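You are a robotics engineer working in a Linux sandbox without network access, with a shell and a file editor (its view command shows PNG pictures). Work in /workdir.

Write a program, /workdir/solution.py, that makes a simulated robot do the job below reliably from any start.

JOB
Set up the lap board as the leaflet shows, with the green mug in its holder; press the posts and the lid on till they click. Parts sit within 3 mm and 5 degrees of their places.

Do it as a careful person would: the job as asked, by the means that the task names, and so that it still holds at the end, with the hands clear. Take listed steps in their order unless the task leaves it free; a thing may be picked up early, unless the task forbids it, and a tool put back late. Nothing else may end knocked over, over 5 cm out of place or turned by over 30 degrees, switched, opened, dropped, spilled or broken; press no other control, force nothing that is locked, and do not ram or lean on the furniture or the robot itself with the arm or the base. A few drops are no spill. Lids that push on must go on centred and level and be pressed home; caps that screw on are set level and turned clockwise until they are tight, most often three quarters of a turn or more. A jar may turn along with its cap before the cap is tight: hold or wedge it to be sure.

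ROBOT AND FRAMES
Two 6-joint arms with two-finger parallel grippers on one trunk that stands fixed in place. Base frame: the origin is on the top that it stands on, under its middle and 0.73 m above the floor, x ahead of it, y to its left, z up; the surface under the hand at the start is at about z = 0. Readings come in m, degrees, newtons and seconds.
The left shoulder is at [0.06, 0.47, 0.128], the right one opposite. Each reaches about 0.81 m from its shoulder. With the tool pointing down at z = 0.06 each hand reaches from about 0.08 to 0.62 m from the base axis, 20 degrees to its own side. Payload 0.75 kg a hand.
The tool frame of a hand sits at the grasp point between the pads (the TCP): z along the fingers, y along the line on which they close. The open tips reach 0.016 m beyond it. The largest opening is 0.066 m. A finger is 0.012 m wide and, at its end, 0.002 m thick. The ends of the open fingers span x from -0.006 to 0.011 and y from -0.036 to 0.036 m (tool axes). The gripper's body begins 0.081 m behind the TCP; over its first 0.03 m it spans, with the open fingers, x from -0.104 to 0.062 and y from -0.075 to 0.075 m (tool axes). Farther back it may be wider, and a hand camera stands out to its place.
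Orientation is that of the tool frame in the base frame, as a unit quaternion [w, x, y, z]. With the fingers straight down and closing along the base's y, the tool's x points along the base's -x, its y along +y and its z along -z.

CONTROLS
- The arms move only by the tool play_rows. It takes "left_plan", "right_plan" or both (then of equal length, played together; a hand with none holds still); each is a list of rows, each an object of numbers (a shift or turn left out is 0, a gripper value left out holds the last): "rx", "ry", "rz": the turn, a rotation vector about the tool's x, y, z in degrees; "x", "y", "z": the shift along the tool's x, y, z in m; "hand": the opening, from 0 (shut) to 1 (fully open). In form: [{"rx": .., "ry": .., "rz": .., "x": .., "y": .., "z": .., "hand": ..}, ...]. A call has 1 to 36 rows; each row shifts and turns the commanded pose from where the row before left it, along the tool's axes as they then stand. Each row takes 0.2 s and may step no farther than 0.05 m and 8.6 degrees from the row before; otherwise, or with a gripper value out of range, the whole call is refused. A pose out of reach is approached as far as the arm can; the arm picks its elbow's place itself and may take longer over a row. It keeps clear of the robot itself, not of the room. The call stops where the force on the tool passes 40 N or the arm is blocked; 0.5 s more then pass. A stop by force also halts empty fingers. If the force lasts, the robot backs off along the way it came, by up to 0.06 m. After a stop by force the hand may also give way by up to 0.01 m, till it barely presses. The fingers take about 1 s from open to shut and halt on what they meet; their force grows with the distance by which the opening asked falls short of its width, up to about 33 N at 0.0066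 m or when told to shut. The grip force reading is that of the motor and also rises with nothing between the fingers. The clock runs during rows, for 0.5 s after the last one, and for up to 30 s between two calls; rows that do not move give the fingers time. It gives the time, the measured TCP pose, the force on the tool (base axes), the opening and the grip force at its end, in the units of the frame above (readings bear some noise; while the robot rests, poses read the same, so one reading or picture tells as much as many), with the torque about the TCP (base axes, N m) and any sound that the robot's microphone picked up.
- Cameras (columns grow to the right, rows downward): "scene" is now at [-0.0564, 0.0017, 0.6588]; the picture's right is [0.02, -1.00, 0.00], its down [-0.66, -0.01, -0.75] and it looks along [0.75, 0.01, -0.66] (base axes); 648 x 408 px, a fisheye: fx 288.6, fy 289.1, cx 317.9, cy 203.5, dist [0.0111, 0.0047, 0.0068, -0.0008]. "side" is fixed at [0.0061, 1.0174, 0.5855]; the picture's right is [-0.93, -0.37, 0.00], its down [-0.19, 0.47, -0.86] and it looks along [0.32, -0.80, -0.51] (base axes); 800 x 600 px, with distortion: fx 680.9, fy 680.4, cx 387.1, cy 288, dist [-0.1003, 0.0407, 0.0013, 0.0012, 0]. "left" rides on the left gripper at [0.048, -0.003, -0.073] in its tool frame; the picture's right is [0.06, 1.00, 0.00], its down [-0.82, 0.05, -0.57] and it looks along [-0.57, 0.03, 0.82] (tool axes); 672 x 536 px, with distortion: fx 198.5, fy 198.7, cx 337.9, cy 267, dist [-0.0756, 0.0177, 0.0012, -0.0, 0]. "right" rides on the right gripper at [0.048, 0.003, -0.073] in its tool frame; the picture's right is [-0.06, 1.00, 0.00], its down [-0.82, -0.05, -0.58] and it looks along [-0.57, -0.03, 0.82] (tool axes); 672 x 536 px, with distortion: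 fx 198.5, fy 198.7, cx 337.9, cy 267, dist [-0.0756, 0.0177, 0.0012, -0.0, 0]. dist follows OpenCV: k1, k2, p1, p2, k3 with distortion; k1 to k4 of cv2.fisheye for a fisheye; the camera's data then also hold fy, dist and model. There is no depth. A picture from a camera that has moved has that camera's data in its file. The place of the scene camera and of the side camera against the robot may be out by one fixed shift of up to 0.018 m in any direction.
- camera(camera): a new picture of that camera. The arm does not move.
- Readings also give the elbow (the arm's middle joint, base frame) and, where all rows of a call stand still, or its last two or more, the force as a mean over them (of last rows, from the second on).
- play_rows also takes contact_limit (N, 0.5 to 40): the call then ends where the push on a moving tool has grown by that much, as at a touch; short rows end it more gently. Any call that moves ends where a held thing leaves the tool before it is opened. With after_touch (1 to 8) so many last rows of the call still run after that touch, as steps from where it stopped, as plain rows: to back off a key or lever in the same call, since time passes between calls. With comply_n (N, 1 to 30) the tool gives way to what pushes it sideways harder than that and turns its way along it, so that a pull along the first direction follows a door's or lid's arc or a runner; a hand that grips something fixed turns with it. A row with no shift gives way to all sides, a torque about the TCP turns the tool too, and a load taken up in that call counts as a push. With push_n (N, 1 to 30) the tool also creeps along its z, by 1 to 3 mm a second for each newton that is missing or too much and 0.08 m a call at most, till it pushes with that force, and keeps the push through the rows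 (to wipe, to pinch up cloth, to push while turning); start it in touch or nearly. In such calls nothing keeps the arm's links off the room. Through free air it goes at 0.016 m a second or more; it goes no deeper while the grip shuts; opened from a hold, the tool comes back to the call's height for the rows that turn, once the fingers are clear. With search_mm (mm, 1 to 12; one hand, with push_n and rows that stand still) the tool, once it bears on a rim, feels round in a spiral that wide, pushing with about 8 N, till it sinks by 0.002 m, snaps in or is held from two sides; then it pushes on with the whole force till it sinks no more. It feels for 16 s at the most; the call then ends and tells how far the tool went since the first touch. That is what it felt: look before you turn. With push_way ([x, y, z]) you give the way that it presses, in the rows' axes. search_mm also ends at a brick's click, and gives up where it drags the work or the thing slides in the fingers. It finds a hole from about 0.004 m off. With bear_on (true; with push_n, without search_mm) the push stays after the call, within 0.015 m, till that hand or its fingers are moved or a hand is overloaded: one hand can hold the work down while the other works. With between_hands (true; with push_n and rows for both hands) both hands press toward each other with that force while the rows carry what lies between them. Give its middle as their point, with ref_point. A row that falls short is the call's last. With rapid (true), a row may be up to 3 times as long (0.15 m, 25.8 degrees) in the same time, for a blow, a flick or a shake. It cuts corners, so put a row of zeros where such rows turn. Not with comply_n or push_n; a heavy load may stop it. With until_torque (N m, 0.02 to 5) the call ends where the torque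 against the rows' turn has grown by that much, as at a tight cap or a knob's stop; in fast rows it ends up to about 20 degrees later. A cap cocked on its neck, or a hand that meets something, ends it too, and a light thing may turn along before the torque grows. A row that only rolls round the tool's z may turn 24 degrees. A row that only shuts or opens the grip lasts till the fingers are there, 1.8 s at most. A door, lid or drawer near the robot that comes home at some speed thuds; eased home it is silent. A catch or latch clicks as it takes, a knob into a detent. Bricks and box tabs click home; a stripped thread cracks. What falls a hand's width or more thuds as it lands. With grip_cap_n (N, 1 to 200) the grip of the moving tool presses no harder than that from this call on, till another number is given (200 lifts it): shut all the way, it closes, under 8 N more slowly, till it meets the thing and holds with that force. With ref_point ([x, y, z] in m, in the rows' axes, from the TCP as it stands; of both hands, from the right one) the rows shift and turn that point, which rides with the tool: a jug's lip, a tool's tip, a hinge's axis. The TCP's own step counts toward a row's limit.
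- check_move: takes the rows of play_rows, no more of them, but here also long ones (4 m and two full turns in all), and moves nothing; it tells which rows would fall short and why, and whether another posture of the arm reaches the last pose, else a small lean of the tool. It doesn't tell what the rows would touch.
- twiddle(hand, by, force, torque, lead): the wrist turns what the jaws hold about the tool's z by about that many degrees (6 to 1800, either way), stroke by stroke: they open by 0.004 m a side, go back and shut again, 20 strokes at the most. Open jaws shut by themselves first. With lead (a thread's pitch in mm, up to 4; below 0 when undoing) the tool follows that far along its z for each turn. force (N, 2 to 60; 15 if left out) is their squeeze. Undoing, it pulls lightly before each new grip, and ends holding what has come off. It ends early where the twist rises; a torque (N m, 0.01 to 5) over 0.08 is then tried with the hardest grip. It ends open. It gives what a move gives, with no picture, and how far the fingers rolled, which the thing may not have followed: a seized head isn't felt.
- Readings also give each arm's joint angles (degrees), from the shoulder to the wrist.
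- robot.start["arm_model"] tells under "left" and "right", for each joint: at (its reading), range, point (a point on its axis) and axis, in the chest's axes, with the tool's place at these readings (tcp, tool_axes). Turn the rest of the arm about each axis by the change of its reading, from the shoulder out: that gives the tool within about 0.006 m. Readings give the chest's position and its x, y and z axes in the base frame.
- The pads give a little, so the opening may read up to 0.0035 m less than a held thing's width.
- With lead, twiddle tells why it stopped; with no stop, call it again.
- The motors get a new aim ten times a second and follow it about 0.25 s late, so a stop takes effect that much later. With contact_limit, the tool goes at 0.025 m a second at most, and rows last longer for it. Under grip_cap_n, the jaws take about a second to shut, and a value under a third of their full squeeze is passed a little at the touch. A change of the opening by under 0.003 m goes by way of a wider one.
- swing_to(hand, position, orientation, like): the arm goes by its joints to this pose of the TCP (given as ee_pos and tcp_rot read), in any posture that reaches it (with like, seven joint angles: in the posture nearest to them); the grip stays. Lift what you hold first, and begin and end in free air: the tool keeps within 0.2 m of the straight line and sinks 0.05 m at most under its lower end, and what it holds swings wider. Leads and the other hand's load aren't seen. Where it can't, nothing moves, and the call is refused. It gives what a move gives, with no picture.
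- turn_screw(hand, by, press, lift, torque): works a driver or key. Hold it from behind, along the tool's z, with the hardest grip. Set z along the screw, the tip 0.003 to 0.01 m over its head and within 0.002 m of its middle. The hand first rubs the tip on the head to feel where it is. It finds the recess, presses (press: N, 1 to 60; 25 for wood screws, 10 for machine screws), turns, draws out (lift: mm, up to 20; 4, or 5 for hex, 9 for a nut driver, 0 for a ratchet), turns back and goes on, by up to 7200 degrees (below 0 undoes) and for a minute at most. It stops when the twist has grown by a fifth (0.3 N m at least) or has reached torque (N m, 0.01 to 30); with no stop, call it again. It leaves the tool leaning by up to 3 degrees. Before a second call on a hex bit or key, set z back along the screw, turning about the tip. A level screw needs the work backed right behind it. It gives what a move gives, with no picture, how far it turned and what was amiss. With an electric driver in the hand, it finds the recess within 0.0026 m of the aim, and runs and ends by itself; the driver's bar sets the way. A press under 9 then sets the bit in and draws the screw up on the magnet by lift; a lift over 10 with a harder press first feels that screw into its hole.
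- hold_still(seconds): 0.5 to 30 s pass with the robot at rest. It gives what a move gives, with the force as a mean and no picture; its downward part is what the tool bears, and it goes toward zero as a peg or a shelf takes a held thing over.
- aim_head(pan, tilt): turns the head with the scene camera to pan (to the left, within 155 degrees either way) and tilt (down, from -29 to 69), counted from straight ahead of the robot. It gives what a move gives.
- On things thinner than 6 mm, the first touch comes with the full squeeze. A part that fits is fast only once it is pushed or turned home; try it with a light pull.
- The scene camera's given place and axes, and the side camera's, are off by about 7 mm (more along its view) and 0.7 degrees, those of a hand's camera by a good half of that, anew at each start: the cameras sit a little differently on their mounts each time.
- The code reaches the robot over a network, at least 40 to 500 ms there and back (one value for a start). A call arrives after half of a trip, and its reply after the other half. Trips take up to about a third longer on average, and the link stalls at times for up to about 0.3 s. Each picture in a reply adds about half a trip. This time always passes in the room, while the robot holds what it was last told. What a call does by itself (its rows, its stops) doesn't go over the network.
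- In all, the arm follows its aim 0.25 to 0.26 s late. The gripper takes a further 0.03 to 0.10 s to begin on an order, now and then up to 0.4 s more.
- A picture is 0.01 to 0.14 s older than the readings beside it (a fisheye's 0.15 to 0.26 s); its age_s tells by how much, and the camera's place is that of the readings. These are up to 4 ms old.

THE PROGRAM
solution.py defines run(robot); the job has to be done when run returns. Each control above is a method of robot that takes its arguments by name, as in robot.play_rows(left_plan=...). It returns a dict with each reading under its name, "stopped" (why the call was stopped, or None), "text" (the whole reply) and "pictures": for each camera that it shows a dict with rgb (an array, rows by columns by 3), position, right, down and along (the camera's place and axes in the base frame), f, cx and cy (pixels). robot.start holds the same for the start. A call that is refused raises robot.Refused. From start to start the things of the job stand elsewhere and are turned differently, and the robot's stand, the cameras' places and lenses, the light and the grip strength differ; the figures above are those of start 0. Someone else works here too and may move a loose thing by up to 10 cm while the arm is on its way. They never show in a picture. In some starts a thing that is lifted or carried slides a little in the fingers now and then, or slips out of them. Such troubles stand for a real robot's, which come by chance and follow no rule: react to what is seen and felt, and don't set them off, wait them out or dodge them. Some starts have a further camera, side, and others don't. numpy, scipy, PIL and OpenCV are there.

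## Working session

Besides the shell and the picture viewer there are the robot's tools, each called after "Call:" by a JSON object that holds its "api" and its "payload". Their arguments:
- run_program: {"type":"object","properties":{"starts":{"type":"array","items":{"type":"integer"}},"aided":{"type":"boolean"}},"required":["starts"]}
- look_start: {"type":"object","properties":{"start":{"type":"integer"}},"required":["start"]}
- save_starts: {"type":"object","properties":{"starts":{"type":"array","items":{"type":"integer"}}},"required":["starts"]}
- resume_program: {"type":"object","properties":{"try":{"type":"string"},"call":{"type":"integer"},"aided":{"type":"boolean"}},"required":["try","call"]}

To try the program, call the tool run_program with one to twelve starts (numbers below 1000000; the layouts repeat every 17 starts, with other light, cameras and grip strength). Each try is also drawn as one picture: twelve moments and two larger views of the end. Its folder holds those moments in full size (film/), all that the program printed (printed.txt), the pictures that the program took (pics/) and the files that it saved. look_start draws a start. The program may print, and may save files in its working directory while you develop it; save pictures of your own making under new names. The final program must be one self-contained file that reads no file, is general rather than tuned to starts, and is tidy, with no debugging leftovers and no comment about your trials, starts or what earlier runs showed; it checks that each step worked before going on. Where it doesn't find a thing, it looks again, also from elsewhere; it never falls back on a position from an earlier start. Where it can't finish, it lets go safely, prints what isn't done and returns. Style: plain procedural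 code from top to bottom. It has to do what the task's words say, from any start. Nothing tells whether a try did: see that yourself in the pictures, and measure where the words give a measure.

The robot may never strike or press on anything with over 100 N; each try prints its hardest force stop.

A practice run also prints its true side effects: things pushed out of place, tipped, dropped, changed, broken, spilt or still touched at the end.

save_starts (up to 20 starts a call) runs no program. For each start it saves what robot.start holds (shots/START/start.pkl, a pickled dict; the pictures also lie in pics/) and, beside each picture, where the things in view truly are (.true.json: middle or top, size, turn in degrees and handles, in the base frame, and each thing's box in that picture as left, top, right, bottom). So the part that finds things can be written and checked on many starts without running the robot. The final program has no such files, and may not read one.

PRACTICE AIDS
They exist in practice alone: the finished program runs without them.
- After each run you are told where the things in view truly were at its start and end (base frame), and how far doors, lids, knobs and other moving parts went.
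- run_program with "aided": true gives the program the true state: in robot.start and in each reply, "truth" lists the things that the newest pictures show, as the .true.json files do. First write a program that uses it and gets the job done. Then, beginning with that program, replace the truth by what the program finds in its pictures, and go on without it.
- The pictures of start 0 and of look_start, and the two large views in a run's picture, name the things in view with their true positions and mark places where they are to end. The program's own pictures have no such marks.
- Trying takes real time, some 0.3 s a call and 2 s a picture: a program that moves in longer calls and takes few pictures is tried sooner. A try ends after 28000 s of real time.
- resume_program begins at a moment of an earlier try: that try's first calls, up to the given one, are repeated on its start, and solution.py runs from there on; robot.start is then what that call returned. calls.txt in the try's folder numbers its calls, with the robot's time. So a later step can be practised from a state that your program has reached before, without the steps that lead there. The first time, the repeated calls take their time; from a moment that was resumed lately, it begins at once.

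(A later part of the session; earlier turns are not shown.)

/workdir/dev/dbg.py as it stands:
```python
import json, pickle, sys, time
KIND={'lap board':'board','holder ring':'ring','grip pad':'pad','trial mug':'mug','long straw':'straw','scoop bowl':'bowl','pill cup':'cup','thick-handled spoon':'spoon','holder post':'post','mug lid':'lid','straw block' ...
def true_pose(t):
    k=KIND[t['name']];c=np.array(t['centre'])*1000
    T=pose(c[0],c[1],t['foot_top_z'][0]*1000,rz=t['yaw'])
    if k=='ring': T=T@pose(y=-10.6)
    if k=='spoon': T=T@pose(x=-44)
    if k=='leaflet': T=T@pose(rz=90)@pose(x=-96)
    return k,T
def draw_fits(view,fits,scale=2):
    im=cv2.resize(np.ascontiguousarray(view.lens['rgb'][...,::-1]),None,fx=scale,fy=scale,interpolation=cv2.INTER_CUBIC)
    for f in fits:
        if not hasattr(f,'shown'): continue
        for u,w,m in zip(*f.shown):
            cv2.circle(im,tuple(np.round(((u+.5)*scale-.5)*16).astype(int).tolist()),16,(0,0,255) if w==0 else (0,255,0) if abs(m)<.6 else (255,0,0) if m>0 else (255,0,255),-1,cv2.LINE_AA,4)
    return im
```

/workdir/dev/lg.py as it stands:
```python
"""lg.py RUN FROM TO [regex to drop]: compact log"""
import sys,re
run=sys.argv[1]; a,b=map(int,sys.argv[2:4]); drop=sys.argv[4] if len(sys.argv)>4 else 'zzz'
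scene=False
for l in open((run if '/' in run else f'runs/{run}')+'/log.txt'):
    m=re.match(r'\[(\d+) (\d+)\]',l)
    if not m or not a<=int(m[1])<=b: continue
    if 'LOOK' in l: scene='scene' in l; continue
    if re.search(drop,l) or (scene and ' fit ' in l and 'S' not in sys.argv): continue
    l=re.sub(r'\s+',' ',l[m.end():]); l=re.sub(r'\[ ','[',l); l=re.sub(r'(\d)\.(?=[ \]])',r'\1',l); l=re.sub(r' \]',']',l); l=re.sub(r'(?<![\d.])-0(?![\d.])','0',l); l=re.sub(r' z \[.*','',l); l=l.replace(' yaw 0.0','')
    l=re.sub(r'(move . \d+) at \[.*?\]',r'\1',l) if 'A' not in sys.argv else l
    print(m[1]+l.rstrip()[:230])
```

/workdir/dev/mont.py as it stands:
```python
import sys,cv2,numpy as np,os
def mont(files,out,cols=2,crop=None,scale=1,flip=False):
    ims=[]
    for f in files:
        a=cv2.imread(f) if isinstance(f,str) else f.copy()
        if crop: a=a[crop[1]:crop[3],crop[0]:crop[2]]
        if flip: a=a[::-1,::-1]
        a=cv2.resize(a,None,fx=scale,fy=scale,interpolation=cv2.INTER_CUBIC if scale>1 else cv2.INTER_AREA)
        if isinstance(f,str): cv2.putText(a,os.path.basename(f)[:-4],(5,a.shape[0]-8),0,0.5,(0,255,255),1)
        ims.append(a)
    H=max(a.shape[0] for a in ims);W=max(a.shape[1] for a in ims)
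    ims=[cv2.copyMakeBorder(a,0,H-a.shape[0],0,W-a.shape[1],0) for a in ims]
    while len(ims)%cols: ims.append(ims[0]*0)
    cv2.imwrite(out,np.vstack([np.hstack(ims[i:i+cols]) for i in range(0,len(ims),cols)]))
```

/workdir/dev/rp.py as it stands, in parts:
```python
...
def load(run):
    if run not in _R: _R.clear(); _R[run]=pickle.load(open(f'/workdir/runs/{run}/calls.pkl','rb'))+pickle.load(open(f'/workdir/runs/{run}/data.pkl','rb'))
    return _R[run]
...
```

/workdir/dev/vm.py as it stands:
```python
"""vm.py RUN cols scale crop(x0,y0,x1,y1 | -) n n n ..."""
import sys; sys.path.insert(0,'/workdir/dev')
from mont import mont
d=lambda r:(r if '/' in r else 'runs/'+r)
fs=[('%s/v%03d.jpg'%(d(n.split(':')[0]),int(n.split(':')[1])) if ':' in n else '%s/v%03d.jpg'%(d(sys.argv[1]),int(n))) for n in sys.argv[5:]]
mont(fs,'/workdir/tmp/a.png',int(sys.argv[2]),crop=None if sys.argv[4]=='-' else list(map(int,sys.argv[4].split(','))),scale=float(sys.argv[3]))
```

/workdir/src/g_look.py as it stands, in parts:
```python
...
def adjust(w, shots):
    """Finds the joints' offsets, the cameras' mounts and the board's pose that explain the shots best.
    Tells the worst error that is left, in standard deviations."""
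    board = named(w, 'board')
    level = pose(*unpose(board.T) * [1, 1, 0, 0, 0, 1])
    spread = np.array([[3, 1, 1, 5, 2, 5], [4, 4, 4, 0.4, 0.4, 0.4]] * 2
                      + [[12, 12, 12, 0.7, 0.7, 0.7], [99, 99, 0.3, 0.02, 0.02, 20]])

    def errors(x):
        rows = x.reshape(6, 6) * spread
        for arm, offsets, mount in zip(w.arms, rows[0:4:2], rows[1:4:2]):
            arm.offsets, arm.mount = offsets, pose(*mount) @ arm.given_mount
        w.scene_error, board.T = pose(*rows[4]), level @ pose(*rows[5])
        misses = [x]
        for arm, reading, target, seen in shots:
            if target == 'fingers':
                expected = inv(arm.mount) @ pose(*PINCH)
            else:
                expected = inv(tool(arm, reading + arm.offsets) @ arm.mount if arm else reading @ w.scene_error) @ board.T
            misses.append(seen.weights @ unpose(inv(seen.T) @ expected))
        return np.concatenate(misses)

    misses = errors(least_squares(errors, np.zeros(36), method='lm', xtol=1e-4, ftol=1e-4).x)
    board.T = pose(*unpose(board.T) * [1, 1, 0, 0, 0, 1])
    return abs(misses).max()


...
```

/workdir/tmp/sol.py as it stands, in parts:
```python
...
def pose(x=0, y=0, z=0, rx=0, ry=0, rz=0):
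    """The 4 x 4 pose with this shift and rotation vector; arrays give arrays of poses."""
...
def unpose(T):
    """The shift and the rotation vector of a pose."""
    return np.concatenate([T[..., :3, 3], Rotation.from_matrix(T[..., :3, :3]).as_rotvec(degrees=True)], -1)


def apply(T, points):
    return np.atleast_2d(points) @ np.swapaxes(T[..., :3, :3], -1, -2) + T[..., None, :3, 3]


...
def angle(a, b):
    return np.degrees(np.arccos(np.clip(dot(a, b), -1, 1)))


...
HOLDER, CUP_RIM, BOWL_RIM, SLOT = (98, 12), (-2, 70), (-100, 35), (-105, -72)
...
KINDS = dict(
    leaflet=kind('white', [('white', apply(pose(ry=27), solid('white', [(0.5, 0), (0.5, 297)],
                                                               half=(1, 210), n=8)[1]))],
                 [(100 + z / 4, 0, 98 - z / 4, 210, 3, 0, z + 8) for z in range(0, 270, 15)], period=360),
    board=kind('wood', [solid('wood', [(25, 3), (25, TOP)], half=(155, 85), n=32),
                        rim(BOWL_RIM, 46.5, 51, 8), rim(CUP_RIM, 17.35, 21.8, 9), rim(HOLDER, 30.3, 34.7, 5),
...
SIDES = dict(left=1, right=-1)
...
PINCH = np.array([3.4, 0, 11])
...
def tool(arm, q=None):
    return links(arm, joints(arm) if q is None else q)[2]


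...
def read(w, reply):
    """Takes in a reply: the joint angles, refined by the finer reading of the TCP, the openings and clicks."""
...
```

```bash
cd /workdir && export OMP_NUM_THREADS=1 OPENBLAS_NUM_THREADS=1 && cat > tmp/c2.py <<'EOF'
exec(open('dev/rp.py').read())
DD={}
for f in ('a','b'): DD.update(pickle.load(open(f'tmp/cal_{f}.pkl','rb')))
def grav(q):
    u,f,h=np.sin(np.radians(np.cumsum(q[...,[1,2,4]],-1)+[11,0,0])).T
    return np.stack([0*u,.85*u+.55*f+.07*h,.55*f+.07*h,0*u,.2*h,0*u],-1)
def fit(D,terms,show=False):
    arm=Record(name=D[0]['arm'],offsets=np.zeros(6)); Q=np.array([d['q'] for d in D]); M=inv(np.array([d['m'].T for d in D])); W=np.array([d['m'].weights for d in D]); B=D[0]['B']
    F=[d['fing'] for d in D if d['fing']][:6]; FM=inv(np.array([f.T for f in F])); FW=np.array([f.weights for f in F])
    feats=dict(grav=grav(Q),scale=np.radians(Q-Q.mean(0)),lead=np.array([d['lead'] for d in D]),back=np.sign([d['last'] for d in D]),sin=np.sin(np.radians(Q)),cos=np.cos(np.radians(Q)),gs=np.tanh(grav(Q)*50))
    def res(x):
        x=x.reshape(-1,6); q=Q+x[0]*4
        for k,t in enumerate(terms): q=q+x[3+k]*feats[t]*1.5
        mount=pose(*x[1]*[4,4,4,.4,.4,.4])@D[0]['given']; Bt=B@pose(*x[2]*[.3,.3,.3,.01,.01,.3])
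        e=unpose(M@inv(tool(arm,q)@mount)@Bt); ef=unpose(FM@inv(mount)@pose(*PINCH)); res.e=e
        return np.r_[x.ravel(),(W@e[...,None]).ravel(),(FW@ef[...,None]).ravel()]
    r=least_squares(res,np.zeros(18+6*len(terms)),loss='soft_l1'); res(r.x); x=r.x.reshape(-1,6)
    if show: print('   ',x[0]*4,x[1]*[4,4,4,.4,.4,.4],*(x[3:]*1.5),'rms',np.sqrt((res.e**2).mean(0)))
    return 2*r.cost/len(D)
for run,D in DD.items():
    for a in SIDES:
        d=[x for x in D if x['arm']==a]
        print(run,a,len(d),*['%s %.1f'%('+'.join(t),fit(d,t)) for t in ([],['grav'],['scale'],['lead'],['back'],['gs'],['sin','cos'])])
        fit(d,[],True); fit(d,['grav'],True)
EOF
python tmp/c2.py
```

```text
008_start0 left 65  4.0 grav 4.0 scale 3.4 lead 3.9 back 3.9 gs 4.0 sin+cos 3.3
    [-0.09 -0.14  0.22 -1.8  -1.83  0.02] [ 3.26 -1.36 -4.18  0.09 -0.08 -0.37] rms [0.35 1.08 0.66 0.27 0.16 0.12]
    [-0.09 -0.17  0.52 -1.79 -1.8   0.02] [ 3.26 -1.38 -4.21  0.09 -0.08 -0.38] [ 0.    0.04 -0.65  0.    0.51  0.  ] rms [0.36 1.08 0.64 0.27 0.16 0.12]
008_start0 right 23  2.8 grav 2.7 scale 2.5 lead 2.6 back 2.8 gs 2.8 sin+cos 2.2
    [-0.02 -0.11 -0.11 -0.54  0.72 -2.18] [-1.1   0.33 -2.85 -0.44 -0.11  0.08] rms [0.16 0.23 0.46 0.1  0.18 0.11]
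    [-0.01  0.01 -0.38 -0.54  0.73 -2.18] [-1.1   0.32 -2.81 -0.44 -0.11  0.07] [ 0.   -0.08  0.4   0.    0.04  0.  ] rms [0.16 0.23 0.49 0.1  0.18 0.11]
008_start1 left 12  8.5 grav 8.1 scale 6.9 lead 7.8 back 7.9 gs 8.1 sin+cos 5.6
    [ 0.96 -0.58 -0.21 -3.56 -0.1  -1.3 ] [ 0.42 -0.73  4.07 -0.16 -0.23  0.14] rms [0.35 0.46 0.36 0.36 0.25 0.18]
    [ 0.99 -0.76 -0.04 -3.57 -0.03 -1.35] [ 0.46 -0.73  4.03 -0.15 -0.17  0.15] [-0.    0.11 -0.18  0.   -1.29  0.  ] rms [0.41 0.41 0.3  0.31 0.27 0.18]
008_start1 right 13  4.5 grav 4.3 scale 3.6 lead 4.1 back 4.3 gs 4.5 sin+cos 2.7
    [-0.48  0.38 -0.21 -0.41  1.59  1.31] [ 3.52  0.34 -7.97 -0.14  0.    0.03] rms [0.29 0.28 0.3  0.16 0.12 0.09]
    [-0.43  0.75 -0.22 -0.4   1.72  1.25] [ 3.52  0.35 -7.95 -0.14  0.    0.04] [-0.   -0.25 -0.49  0.   -0.39  0.  ] rms [0.38 0.31 0.34 0.15 0.11 0.07]
008_start2 left 9  11.3 grav 10.4 scale 9.0 lead 9.9 back 10.4 gs 11.0 sin+cos 6.6
    [ 0.43  0.03  0.82 -0.22 -0.31 -0.8 ] [ 3.27  2.07 -5.29 -0.5   0.19  0.08] rms [0.53 1.24 0.95 0.34 0.56 0.21]
    [ 0.41 -0.71  1.32 -0.17 -0.51 -0.73] [ 3.26  2.03 -5.29 -0.58  0.24  0.02] [ 0.    0.47 -0.19  0.    1.17  0.  ] rms [0.5  1.17 0.93 0.37 0.49 0.15]
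008_start2 right 13  5.0 grav 4.9 scale 3.2 lead 4.5 back 4.6 gs 4.9 sin+cos 2.7
    [-0.    0.12 -0.75  1.47  0.02  1.38] [-2.81  2.83  0.78 -0.19  0.52  0.04] rms [0.31 0.24 0.22 0.06 0.16 0.08]
    [ 0.01  0.09 -0.9   1.46 -0.03  1.46] [-2.82  2.83  0.79 -0.18  0.53  0.05] [0.   0.03 0.32 0.   0.57 0.  ] rms [0.3  0.23 0.21 0.05 0.15 0.07]
008_start5 left 25  4.4 grav 3.5 scale 3.5 lead 3.9 back 4.1 gs 4.3 sin+cos 3.2
    [-0.58  0.03  0.1   2.16 -0.07  5.94] [ 3.93 -3.71 -4.35 -0.38 -0.53 -0.08] rms [0.48 0.3  0.29 0.11 0.12 0.07]
    [-0.68  0.52  0.12  2.16  0.09  5.94] [ 3.9  -3.67 -4.05 -0.38 -0.54 -0.07] [-0.   -0.4  -0.74  0.   -0.01  0.  ] rms [0.43 0.29 0.32 0.13 0.13 0.06]
008_start5 right 15  7.0 grav 6.7 scale 5.5 lead 6.7 back 6.7 gs 6.9 sin+cos 5.1
    [-1.49 -0.09  0.42  4.66 -0.57 -4.26] [-5.27  4.64  2.08  0.26  0.43 -0.08] rms [0.3  0.27 0.27 0.08 0.08 0.08]
    [-1.5  -0.4   0.61  4.65 -0.66 -4.24] [-5.26  4.64  2.12  0.25  0.44 -0.09] [ 0.    0.13 -0.06  0.    0.65  0.  ] rms [0.32 0.28 0.29 0.09 0.09 0.08]
008_start12 left 19  3.4 grav 3.4 scale 2.7 lead 3.1 back 3.2 gs 3.4 sin+cos 2.4
    [ 0.13 -0.34  0.47 -1.35 -1.16 -3.36] [-3.25 -1.8   7.81  0.45 -0.15 -0.08] rms [0.25 0.2  0.26 0.07 0.1  0.09]
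    [ 0.13 -0.38  0.55 -1.35 -1.16 -3.35] [-3.26 -1.79  7.86  0.45 -0.14 -0.07] [ 0.    0.03 -0.13  0.    0.39  0.  ] rms [0.24 0.19 0.27 0.07 0.09 0.09]
008_start12 right 10  5.3 grav 4.7 scale 4.1 lead 4.9 back 4.9 gs 5.2 sin+cos 3.3
    [ 0.58  0.29 -0.11 -2.37  0.51 -0.12] [-1.9  -2.85  5.18 -0.06 -0.41 -0.03] rms [0.18 0.57 0.43 0.17 0.08 0.06]
    [ 0.61  0.3  -0.16 -2.4   0.39 -0.05] [-1.92 -2.81  5.26 -0.07 -0.43 -0.03] [0.   0.01 0.04 0.   1.33 0.  ] rms [0.1  0.52 0.38 0.18 0.07 0.06]
008_start13 left 10  10.4 grav 8.9 scale 8.2 lead 9.1 back 9.7 gs 10.4 sin+cos 6.1
    [-0.    0.32  0.32 -0.78 -1.63 -2.01] [-5.46  0.7   5.57  0.07  0.12 -0.07] rms [0.9  0.93 1.11 0.43 0.25 0.18]
    [ 0.05 -0.48  0.51 -0.76 -1.82 -2.13] [-5.46  0.72  5.5   0.08  0.15 -0.05] [-0.    0.36  0.49  0.    0.76  0.  ] rms [1.03 0.96 1.1  0.43 0.32 0.19]
008_start13 right 22  3.3 grav 3.0 scale 2.3 lead 2.8 back 3.0 gs 3.2 sin+cos 2.0
    [-0.86 -0.09  0.28  1.47  0.38  1.66] [ 7.46  2.2  -4.02 -0.23  0.2   0.2 ] rms [0.21 0.62 0.51 0.17 0.14 0.1 ]
    [-0.84 -0.18  0.82  1.45  0.44  1.74] [ 7.45  2.18 -4.07 -0.23  0.23  0.19] [ 0.    0.02 -1.11  0.    0.33  0.  ] rms [0.18 0.6  0.45 0.17 0.13 0.1 ]
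007_start9 left 30  3.5 grav 3.5 scale 3.2 lead 3.4 back 3.5 gs 3.5 sin+cos 3.0
    [ 0.09  0.18 -0.08 -0.28 -0.2   2.73] [-4.67 -0.07  1.32 -0.23  0.13 -0.4 ] rms [0.7  0.76 0.53 0.32 0.18 0.11]
    [ 0.1  -0.    0.04 -0.29 -0.22  2.72] [-4.7  -0.06  1.38 -0.23  0.14 -0.4 ] [-0.    0.08 -0.09  0.    0.24  0.  ] rms [0.71 0.78 0.47 0.33 0.21 0.11]
007_start9 right 24  3.8 grav 3.7 scale 2.7 lead 3.6 back 3.6 gs 3.8 sin+cos 2.6
    [ 0.05  0.19 -0.24 -0.78  1.02  2.89] [ 1.83  3.29 -5.31  0.13 -0.29  0.44] rms [0.34 0.97 0.74 0.25 0.16 0.15]
    [ 0.03 -0.02 -0.11 -0.78  1.01  2.89] [ 1.84  3.26 -5.3   0.12 -0.28  0.42] [ 0.    0.09 -0.    0.   -0.13  0.  ] rms [0.32 1.01 0.72 0.25 0.16 0.15]
```

```bash
cd /workdir && export OMP_NUM_THREADS=1 OPENBLAS_NUM_THREADS=1 && cat > tmp/c3.py <<'EOF'
exec(open('dev/rp.py').read())
DD={}
for f in ('a','b'): DD.update(pickle.load(open(f'tmp/cal_{f}.pkl','rb')))
src=open('src/g_look.py').read()
for prior,floor,extra in (('[3, 1, 1, 5, 2, 5]',0,0),('[0.7, 0.3, 0.4, 2.5, 1.2, 3]',0,0),('[0.7, 0.3, 0.4, 2.5, 1.2, 3]',1,0),('[0.7, 0.3, 0.4, 2.5, 1.2, 3]',2,0),('[0.7, 0.3, 0.4, 2.5, 1.2, 3]',1,1)):
    exec(src.replace('[3, 1, 1, 5, 2, 5]',prior)); print(prior,floor,extra)
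    for run,D in DD.items():
        B=D[0]['B']; w=Record(things=[Record(name='board',T=B)],arms=[Record(name=a,given_mount=next(d['given'] for d in D if d['arm']==a)) for a in SIDES]); A={a.name:a for a in w.arms}
        def soft(m):
            C=inv(m.weights.T@m.weights)+np.diag(np.array([.2,.2,.2,.15,.15,.15])*floor)**2
            return Record(T=m.T,weights=inv(np.linalg.cholesky(C)))
        use=[d for d in D if d['n']<50]+[x for a in SIDES for x in [d for d in D if d['arm']==a and d['held']][:extra]]
        shots=[(A[d['arm']],d['q'],'board',soft(d['m'])) for d in use]+[(A[d['arm']],d['q'],'fingers',d['fing']) for d in use if d['fing']]
        adjust(w,shots); Bh=w.things[0].T; out=[]
        for a in w.arms:
            e=np.array([unpose(inv(Bh@pose(*HOLDER))@tool(a,d['q']+a.offsets)@a.mount@d['m'].T@pose(*HOLDER)) for d in D if d['arm']==a.name and d['held']])
            out.append(e.mean(0)[:5].round(1))
        print('  ',run,unpose(Bh)[:2].round(1)-unpose(B)[:2],*out)
EOF
python tmp/c3.py
```

```text
[3, 1, 1, 5, 2, 5] 0 0
   008_start0 [ 3.1 -2.9] [-0.2 -0.1 -0.1  0.3  0.3] [-0.3  0.2 -0.6  0.   0.2]
   008_start1 [-0.7 -3.3] [ 0.6 -0.2  0.5  0.3 -0. ] [-0.1 -1.   0.3 -0.1  0.3]
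   008_start2 [2.7 1. ] [-1.8  2.   2.2  0.4 -0.6] [-0.6  0.3 -0.1  0.1  0.2]
   008_start5 [0.4 2.8] [ 0.6 -0.4 -0.6 -0.1  0.1] [ 1.6 -1.1  2.1  0.  -0.2]
   008_start12 [ 0.8 -2.6] [ 0.1 -0.4 -0.1 -0.1 -0.2] [-0.  -0.7 -0.4  0.   0.2]
   008_start13 [ 1.8 -0.7] [ 0.6 -0.5 -0.4 -0.4 -0.3] [-0.1  0.  -0.8  0.2  0.3]
   007_start9 [ 0.7 -0.1] [ 0.4 -0.2  0.1  0.  -0.1] [ 0.6 -0.6 -1.4  0.2  0.1]
[0.7, 0.3, 0.4, 2.5, 1.2, 3] 0 0
   008_start0 [ 3.1 -2.9] [-0.2 -0.1 -0.2  0.3  0.2] [-0.3  0.2 -0.6  0.   0.2]
   008_start1 [-0.7 -3.4] [ 0.5 -0.3  0.2  0.3  0. ] [-0.1 -1.   0.3 -0.1  0.3]
   008_start2 [2.6 0.9] [-1.7  2.   2.   0.4 -0.6] [-0.7  0.3  0.   0.1  0.2]
   008_start5 [0.7 3. ] [ 0.6 -0.3 -0.7 -0.1  0.1] [ 1.4 -1.1  1.5 -0.  -0.2]
   008_start12 [ 0.7 -2.7] [ 0.1 -0.4 -0.3 -0.1 -0.2] [ 0.  -0.5 -0.2  0.1  0.2]
   008_start13 [ 1.9 -0.7] [ 0.5 -0.5 -0.6 -0.4 -0.3] [-0.1 -0.  -0.9  0.2  0.3]
   007_start9 [ 0.5 -0.2] [ 0.4 -0.2  0.2  0.  -0.1] [ 0.5 -0.5 -1.2  0.2  0.1]
[0.7, 0.3, 0.4, 2.5, 1.2, 3] 1 0
   008_start0 [ 3.3 -3.1] [-0.2 -0.2 -0.3  0.3  0.3] [-0.3  0.1 -0.5  0.   0.2]
   008_start1 [-0.4 -3.4] [ 0.5 -0.4  0.2  0.3 -0. ] [-0.  -1.1  0.2 -0.1  0.3]
   008_start2 [2.8 0.6] [-1.5  1.8  1.9  0.4 -0.6] [-0.7  0.1  0.2  0.1  0.2]
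   008_start5 [1.4 3.4] [ 0.6 -0.3 -0.6 -0.1  0.1] [ 1.2 -1.2  1.4 -0.  -0.2]
   008_start12 [ 0.8 -2.9] [ 0.  -0.3 -0.1 -0.1 -0.2] [ 0.1 -0.4  0.2  0.1  0.2]
   008_start13 [ 2.5 -0.8] [ 0.3 -0.5 -0.5 -0.4 -0.4] [-0.  -0.1 -0.7  0.2  0.3]
   007_start9 [ 0.5 -0.5] [ 0.3 -0.3  0.5  0.  -0.1] [ 0.4 -0.5 -0.9  0.2  0.2]
[0.7, 0.3, 0.4, 2.5, 1.2, 3] 2 0
   008_start0 [ 3.7 -3.3] [-0.1 -0.2 -0.4  0.3  0.3] [-0.3  0.1 -0.5  0.   0.2]
   008_start1 [ 0.2 -3.4] [ 0.4 -0.4  0.2  0.3 -0. ] [ 0.1 -1.3  0.2 -0.1  0.3]
   008_start2 [3.3 0.2] [-1.3  1.7  1.7  0.4 -0.6] [-0.7 -0.   0.3  0.1  0.3]
   008_start5 [2.4 3.8] [ 0.6 -0.1 -0.4 -0.1  0.1] [ 0.9 -1.3  1.  -0.  -0.2]
   008_start12 [ 0.9 -3.1] [ 0.  -0.2 -0.  -0.1 -0.2] [ 0.2 -0.3  0.7  0.1  0.2]
   008_start13 [ 3.3 -0.9] [ 0.  -0.5 -0.5 -0.4 -0.4] [ 0.  -0.3 -0.6  0.2  0.3]
   007_start9 [ 0.7 -0.7] [ 0.2 -0.3  0.7  0.1 -0.2] [ 0.5 -0.5 -0.6  0.2  0.2]
[0.7, 0.3, 0.4, 2.5, 1.2, 3] 1 1
   008_start0 [ 3.6 -3. ] [-0.1 -0.2 -0.4  0.3  0.2] [-0.2  0.1 -0.8  0.   0.2]
   008_start1 [-0.4 -3.3] [ 0.4 -0.1  0.2  0.3 -0. ] [-0.  -0.8 -0.2 -0.1  0.3]
   008_start2 [3.8 0.3] [-0.6  1.2  1.   0.4 -0.6] [-0.5 -0.5 -0.1  0.1  0.2]
   008_start5 [2.1 4.2] [ 0.4 -0.1 -0.5 -0.1  0. ] [ 0.6 -0.8  0.2 -0.  -0.2]
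   008_start12 [ 0.8 -3.1] [ 0.  -0.1 -0.2 -0.1 -0.2] [ 0.2 -0.2 -0.1  0.1  0.2]
   008_start13 [ 1.2 -0.2] [ 1.2 -0.1  0.3 -0.5 -0.4] [-0.1 -0.1 -0.9  0.2  0.2]
   007_start9 [ 0.  -1.1] [ 0.2 -0.3  0.1  0.  -0.1] [ 0.1 -0.3 -0.7  0.2  0.1]
```

```bash
cd /workdir && export OMP_NUM_THREADS=1 OPENBLAS_NUM_THREADS=1 && cat > dev/holds.py <<'EOF'
"""holds.py RUN...: true place of the held part's middle in the tool's frame, and the error of the estimate"""
exec(open('/workdir/dev/rp.py').read())
for run in sys.argv[1:]:
    moves,views=pickle.load(open(f'/workdir/runs/{run}/data.pkl','rb')); print('==',run); line=''; prev=None
    for v,nx in zip(views,views[1:]):
        a=next((Record(**a) for a in v['arms'] if a['name']==v['arm']),None)
        if not a or not a.held:
            if line: print(line[:250]); line=''
            continue
        ts=[t for t in v['truth'] if KIND.get(t['name'])==a.held]
        if not ts: continue
        m=KINDS[a.held].shape.corners; m=(m.min(0)+m.max(0))/2
        t=min(ts,key=lambda t:norm(np.array(t['centre'])*1000-apply(tool(a)@a.hold,m)))
        c=apply(inv(tool(a)),np.array(t['centre'])*1000)[0]; H=next(b for b in nx['arms'] if b['name']==a.name)['hold']
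        if not line: line=a.held+' '+str(v['n']); c0=apply(a.hold,m)[0]
        f=lambda x:','.join('%d'%round(k) for k in x)
        line+=' | %s e%s t%d/%d'%(f(c-c0),f(apply(H,m)[0]-c0),t['tilt'],round(angle((tool(a)@H)[:3,2],[0,0,1])))
EOF
python dev/holds.py 008_start0 008_start5 008_start13 008_start12 008_start1
```

```text
== 008_start0
pad 65 | -3,4,-1 e0,-1,-2 t1/1 | -2,3,-1 e0,-1,-2 t0/0 | -1,4,-1 e0,-1,-2 t0/0 | -1,4,-1 e0,-1,-2 t1/2 | -1,3,-1 e0,-1,-2 t2/2 | -1,3,-1 e0,-1,-2 t1/1 | -2,4,-1 e0,-1,-2 t0/1
pad 119 | 4,0,3 e0,0,2 t0/0 | 3,-3,4 e0,0,2 t0/0 | 3,-2,3 e0,0,2 t0/0 | 3,-2,3 e0,0,2 t0/2
post 152 | 5,3,0 e1,0,-2 t0/0 | 3,-4,-1 e1,0,-2 t0/0 | 3,-3,-1 e1,0,-2 t0/0
post 186 | -1,-5,0 e-1,0,-1 t0/0 | 0,-5,0 e-1,0,-1 t0/0 | -1,-5,1 e0,0,-2 t0/0
post 223 | 5,-4,0 e1,-1,-1 t0/1 | 4,0,0 e1,-1,-1 t1/0 | 5,-1,0 e1,-1,-1 t1/1
ring 257 | 3,6,0 e0,1,-3 t1/1 | 3,0,-1 e-1,1,-3 t0/0 | 3,0,-1 e-1,1,-3 t0/0
mug 288 | -4,4,-2 e-1,0,-4 t0/1 | -5,1,-2 e0,0,-3 t0/0 | -5,1,-2 e-1,0,-4 t0/0
lid 331 | -2,1,1 e0,0,-1 t1/1 | -4,1,1 e0,0,-1 t1/0 | -4,1,1 e0,0,-1 t0/1
straw 374 | -1,3,0 e0,1,-1 t0/0 | 0,4,0 e1,1,-2 t0/0 | 0,4,0 e2,1,-2 t1/0
cup 419 | 5,2,-2 e0,0,-4 t0/1 | 4,-1,-1 e0,0,-3 t1/1 | 4,-1,-2 e0,0,-4 t1/0 | 4,-2,-1 e0,0,-4 t0/4
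bowl 457 | 6,-1,0 e1,1,-1 t1/2 | 4,5,-1 e1,1,-1 t1/0 | 4,5,-1 e1,1,-1 t1/0 | 5,5,-1 e1,1,-1 t1/1 | 5,5,-1 e1,1,-1 t1/0 | 5,5,-1 e1,1,-1 t1/0 | 4,5,-1 e1,1,-1 t1/1 | 4,5,0 e1,1,-1 t1/0 | 4,5,-1 e1,1,-1 t0/0 | 4,5,-1 e1,1,-1 t1/1 | 4,5,0 e1,1,-1 t1/0 |
bowl 553 | 4,5,1 e0,2,0 t2/2 | 4,5,0 e0,2,0 t1/0 | 4,5,1 e0,2,0 t1/0 | 4,6,1 e0,2,0 t1/1 | 4,5,0 e0,2,0 t1/0 | 3,5,1 e0,2,0 t1/0 | 4,5,0 e0,2,0 t1/0
spoon 608 | 1,2,-1 e1,0,-1 t0/0 | 0,1,0 e0,0,-1 t0/0 | -2,1,-1 e1,0,-1 t0/0
spoon 644 | 2,-2,0 e0,0,0 t1/1 | -3,-4,2 e0,0,0 t1/1 | -4,-3,2 e0,0,-1 t1/0 | -3,-3,2 e2,-1,-2 t0/1 | -4,-3,2 e0,-1,-1 t1/1 | -3,-3,2 e0,-1,-1 t0/1 | -3,-4,2 e3,-1,-4 t0/2 | -4,-4,2 e0,-1,-1 t2/1 | -3,-4,2 e0,-1,-1 t1/1 | -3,-3,2 e1,-1,-2 t1/1 | -3,-
spoon 730 | 5,3,1 e0,-1,2 t1/1 | 5,2,1 e0,-1,2 t1/0 | 5,2,1 e0,-1,2 t1/0 | 5,2,1 e1,-1,0 t0/0
== 008_start5
pad 65 | 3,-1,-3 e1,0,-1 t0/2 | 5,0,0 e1,0,-1 t1/1 | 6,1,-1 e1,0,-1 t2/0 | 6,1,0 e1,0,-1 t1/0 | 6,0,-1 e1,0,-1 t1/0 | 6,0,-1 e1,0,0 t0/1 | 6,1,-1 e1,0,-1 t1/1 | 5,0,-1 e1,0,-1 t1/0 | 6,1,-1 e1,0,0 t1/1
post 150 | -1,-2,0 e0,1,-1 t0/0 | -2,-1,0 e0,1,-1 t0/0 | -2,-2,0 e0,1,-1 t1/0
post 184 | -4,-2,0 e-1,0,-1 t0/0 | -4,0,0 e-1,0,-1 t0/0 | -3,0,0 e-1,0,-1 t0/0
post 216 | -2,-2,-1 e0,1,-1 t0/0 | 0,-1,-1 e0,1,-2 t1/1 | 0,-1,0 e0,1,-1 t1/1
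ring 248 | -10,13,-1 e0,-1,0 t0/0 | -10,13,0 e0,-1,-1 t0/0 | -10,13,0 e0,-1,-1 t0/0
mug 282 | 1,8,-7 e0,5,-5 t7/7 | 1,4,-7 e0,5,-6 t1/1 | 1,5,-7 e0,5,-6 t0/0
mug 319 | 2,-2,-1 e4,-1,-4 t1/0 | 3,-3,-2 e4,-1,-4 t1/0 | 3,-3,-2 e4,-1,-4 t0/0
lid 362 | -2,-3,0 e-3,-1,-11 t1/8 | -2,-3,0 e-1,-1,-2 t9/12 | -1,-3,0 e-1,0,-2 t3/1 | -2,-3,1 e-2,-1,-1 t2/1
lid 405 | 1,-2,3 e2,0,1 t0/0 | 1,-1,4 e2,0,1 t0/0 | 0,-1,4 e2,0,1 t0/0
== 008_start13
pad 68 | 1,-1,1 e0,0,0 t0/1 | -1,0,1 e0,0,0 t1/0 | -1,1,0 e0,0,0 t0/0 | -1,1,0 e0,0,1 t0/1 | -1,1,1 e0,0,0 t1/2 | -1,1,1 e0,0,1 t1/0 | -1,1,0 e0,0,1 t1/1
post 115 | 2,0,-2 e0,0,-2 t0/0 | -1,1,-2 e0,0,-2 t0/0 | -1,0,-2 e0,0,-2 t1/0
post 148 | 2,2,-1 e1,0,2 t1/0 | 4,-2,1 e1,0,2 t1/0 | 4,-2,1 e1,0,2 t1/0
post 187 | 0,-2,-2 e-1,0,0 t0/0 | 1,-2,2 e-2,0,1 t1/1 | 1,-2,2 e-2,0,1 t1/0
ring 226 | -16,-3,8 e1,0,0 t0/1 | -13,-4,12 e1,0,0 t0/0 | -14,-3,12 e1,0,0 t1/0
mug 262 | -4,2,0 e-1,2,0 t0/0 | -2,2,-1 e-1,2,-1 t1/1 | -2,3,0 e-1,2,-1 t0/0
lid 300 | -3,3,0 e0,0,-1 t0/0 | -1,1,0 e0,0,-1 t0/0 | -1,2,0 e0,0,-1 t1/0
== 008_start12
pad 65 | -3,0,-2 e0,0,0 t1/2 | 1,0,1 e-1,0,0 t2/1 | 1,-1,1 e-1,0,0 t1/2 | 1,-1,1 e-1,0,0 t2/1
post 105 | 2,2,-1 e0,-1,-2 t0/1 | 1,2,2 e0,-1,0 t1/1 | 1,1,1 e0,-1,0 t0/0
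post 141 | 0,4,-1 e0,1,-2 t0/0 | 2,-2,-2 e0,0,-3 t0/0 | 2,-1,-1 e0,0,-3 t0/0
post 178 | 0,3,0 e1,1,-1 t0/1 | 3,1,0 e0,1,-1 t1/1 | 3,1,1 e0,1,0 t0/0
ring 210 | -11,15,12 e-1,1,16 t16/16 | -7,17,4 e0,-1,4 t16/15 | -8,17,5 e0,-1,4 t0/0 | -7,16,5 e0,-1,4 t0/0
mug 246 | -2,6,-2 e0,3,-2 t4/3 | -1,6,-1 e-1,3,-2 t1/0 | -1,7,0 e0,3,-2 t0/1
lid 286 | 0,1,-2 e-1,0,-2 t1/1 | 0,2,-1 e-1,0,-3 t1/0 | 0,2,-1 e-1,0,-3 t1/0
== 008_start1
pad 71 | -5,-1,0 e-1,0,-1 t0/1 | -4,1,0 e-1,0,-1 t1/0 | -4,1,1 e-1,0,-1 t1/0 | -4,1,0 e-1,0,0 t0/1 | -4,1,0 e-1,0,0 t1/0 | -5,1,0 e-1,0,0 t1/0 | -4,1,0 e-1,0,0 t0/0
post 122 | 3,0,-2 e0,0,0 t1/1 | 4,2,-1 e0,0,0 t1/1 | 4,2,-1 e0,0,0 t1/0
post 161 | 2,-4,-1 e0,-1,-2 t1/1 | 4,2,-1 e0,-1,-2 t1/0 | 4,2,-2 e0,-1,-1 t1/0
```

```bash
cd /workdir && for s in 0 1 5 12 13; do echo == $s; grep  "TROUBLE\|TEXT\|REFUSED" runs/008_start$s/log.txt | cut -c1-200 | head -12; done
```

```text
== 0
[99 164] TROUBLE inspect the pad does not sit well
[162 255] TEXT play_rows None heard: snap
[198 306] TEXT play_rows None heard: snap
[235 357] TEXT play_rows None heard: snap
[347 516] TEXT play_rows None heard: snap
[534 764] TROUBLE inspect the bowl does not sit well
[712 1028] TROUBLE inspect the spoon does not sit well
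== 1
[138 231] TEXT play_rows None heard: snap
[171 290] TEXT play_rows None heard: snap
[203 334] TROUBLE pick the left hand does not get to its place
[211 346] REFUSED swing_to it found no way there; nothing moved
[219 359] REFUSED swing_to it found no way there; nothing moved
[227 372] REFUSED swing_to it found no way there; nothing moved
[235 384] REFUSED swing_to it found no way there; nothing moved
[263 420] TROUBLE pick the left hand does not get to its place
[271 434] TEXT swing_to stopped (left hand): the arm was blocked (hand on the robot's body); the commanded pose is now the measured one stops so far: 1|stopped (left hand): the arm was blocked (hand o
[272 435] TEXT hold_still None stops so far: 1
[274 437] TEXT play_rows None stops so far: 1
[275 438] TEXT play_rows None stops so far: 1
== 5
[160 236] TEXT play_rows None heard: snap
[193 279] TEXT play_rows None heard: snap
[225 321] TEXT play_rows None heard: snap
[282 396] TROUBLE place the mug does not go into its place
[343 483] TROUBLE approach the lid is not where it was
[343 483] TROUBLE pick the lid is not where it was
[362 514] TROUBLE place the lid does not go into its place
[426 596] TEXT play_rows None heard: snap
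[438 618] TEXT play_rows stopped in row 18 (left hand): the arm was blocked (forearm on something outside); the commanded pose is now the measured one the left forearm leant on something, up to 35 N|h
[438 618] TROUBLE approach the left arm stopped: stopped in row 18 (left hand): the arm was blocked (forearm on something outside); the commanded pose is now the measured one
[438 618] TROUBLE pick the left arm stopped: stopped in row 18 (left hand): the arm was blocked (forearm on something outside); the commanded pose is now the measured one
[439 623] TEXT play_rows None the left forearm leant on something, up to 10 N|hardest press of base, trunk or arm so far: 34 N|stops so far: 1
== 12
[119 201] TEXT play_rows None heard: snap
[155 257] TEXT play_rows None heard: snap
[186 307] TEXT play_rows None heard: snap
[298 478] TEXT play_rows None heard: snap
[313 504] TROUBLE approach the straw is not where it was
[313 504] TROUBLE pick the straw is not where it was
[323 529] TROUBLE approach the straw is not where it was
[323 529] TROUBLE pick the straw is not where it was
[333 554] TROUBLE approach the straw is not where it was
[333 554] TROUBLE pick the straw is not where it was
[343 579] TROUBLE approach the straw is not where it was
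[343 579] TROUBLE pick the straw is not where it was
== 13
[125 204] TEXT play_rows None heard: snap
[163 258] TEXT play_rows None heard: snap
[204 315] TEXT play_rows None heard: snap
[312 470] TEXT play_rows None heard: snap
[327 496] TROUBLE approach the straw is not where it was
[327 496] TROUBLE pick the straw is not where it was
[337 521] TROUBLE approach the straw is not where it was
[337 521] TROUBLE pick the straw is not where it was
[347 546] TROUBLE approach the straw is not where it was
[347 546] TROUBLE pick the straw is not where it was
[357 570] TROUBLE approach the straw is not where it was
[357 570] TROUBLE pick the straw is not where it was
```

```bash
cd /workdir && python dev/lg.py 008_start12 305 324 'zzz' A | cut -c1-200; python dev/lg.py 008_start13 320 328 'zzz' A | cut -c1-200; python dev/vm.py 008_start12 2 0.7 - 313 008_start13:327
```

```text
305 move l 14 at [262.4 469.5 362.6] miss [0.1 -0.5 1.6] [-0.01 -0.11 -0.22 -0.13 -0.11 0.24] F [1 -0.1 1.7] open 34.0
305 PARK right
305 SURVEY
307 plan left straw cost inf tilt -80 [0 0 172]
307 plan right straw cost inf tilt -80 [0 0 172]
307 RELAY straw
307 plan left straw cost inf tilt -80 [0 0 172]
307 plan right straw cost 12.6 tilt 55 [0 0 172]
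307 plan right straw cost inf tilt -80 [0 0 172]
307 PICK left straw
307 APPROACH left straw
308 fingers (66,) -> 65.8 0.0
308 plan left straw cost inf tilt -80 [0 0 172]
310 move l 38 at [373.2 -62.7 297.7] miss [29.8 3.8 140.3] [-0.11 -25.82 24.13 -8.23 -1.43 -0.17] F [-2.8 6.5 1.4] open 65.8
313 fit straw share 0.00 n 0 moved [0 0 0 0 0 0] ERR [136.2 -80.5 -96.1] tilt 90.0/0
313 search straw (False,) share 0.00 0.0s
313 search straw (True,) share 0.00 0.1s
313 TROUBLE approach the straw is not where it was
313 TROUBLE pick the straw is not where it was
313 CLEAR_HAND left
313 PARK left
315 move l 36 at [262.8 471.8 361.8] miss [0.6 1.8 0.8] [-0.43 0.24 -0.34 0.96 0.21 -0.36] F [2 -0.4 1.3] open 65.8
315 CLEAR_HAND right
315 PARK right
315 PARK left
315 PARK right
315 SURVEY
317 search straw (False,) share 0.89 [395 -272 5 0 0 67] n 62 ERR [2 -5.1 0] tilt 0.0/0
317 search straw (True,) share 1.00 [611 -394 4 -111 29 111] n 52 ERR [135.4 -79.9 -96.1] tilt 90.0/0
317 plan left straw cost inf tilt -80 [0 0 172]
317 plan right straw cost inf tilt -80 [0 0 172]
317 RELAY straw
317 plan left straw cost inf tilt -80 [0 0 172]
317 plan right straw cost 12.6 tilt 55 [0 0 172]
317 plan right straw cost inf tilt -80 [0 0 172]
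317 PICK left straw
317 APPROACH left straw
318 fingers (66,) -> 65.8 0.0
318 plan left straw cost inf tilt -80 [0 0 172]
320 move l 38 at [375.7 -58.7 292.6] miss [32.7 7.8 135.4] [0.32 -25.5 24.51 -8.21 -0.38 -0.05] F [-2.2 6 2.6] open 65.8
323 fit straw share 0.00 n 0 moved [0 0 0 0 0 0] ERR [135.4 -79.9 -96.1] tilt 90.0/0
323 search straw (False,) share 0.00 0.0s
323 search straw (True,) share 0.00 0.1s
323 TROUBLE approach the straw is not where it was
323 TROUBLE pick the straw is not where it was
323 CLEAR_HAND left
323 PARK left
321 plan left straw cost inf tilt -80 [0 0 172]
321 plan right straw cost inf tilt -80 [0 0 172]
321 RELAY straw
321 plan left straw cost inf tilt -80 [0 0 172]
321 plan right straw cost 2.6 tilt 20 [0 0 172]
321 plan right straw cost inf tilt -80 [0 0 172]
321 PICK left straw
321 APPROACH left straw
322 fingers (66,) -> 65.7 0.0
322 plan left straw cost inf tilt -80 [0 0 172]
324 move l 41 at [278.5 -47.8 322.1] miss [-21.9 -9.4 107.5] [-0.18 -20.34 19.86 6.46 0.43 0.75] F [0.3 -1.2 0.3] open 65.7
327 fit block share 0.00 n 0 moved [0 0 0 0 0 0] ERR [0.4 -1.6 -0.5] yaw 1.0 tilt 0.0/0
327 fit straw share 0.00 n 0 moved [0 0 0 0 0 0] ERR [148.1 -153.9 -96.1] tilt 90.0/3
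327 search straw (False,) share 0.00 0.0s
327 search straw (True,) share 0.00 0.1s
327 TROUBLE approach the straw is not where it was
327 TROUBLE pick the straw is not where it was
327 CLEAR_HAND left
327 PARK left
```

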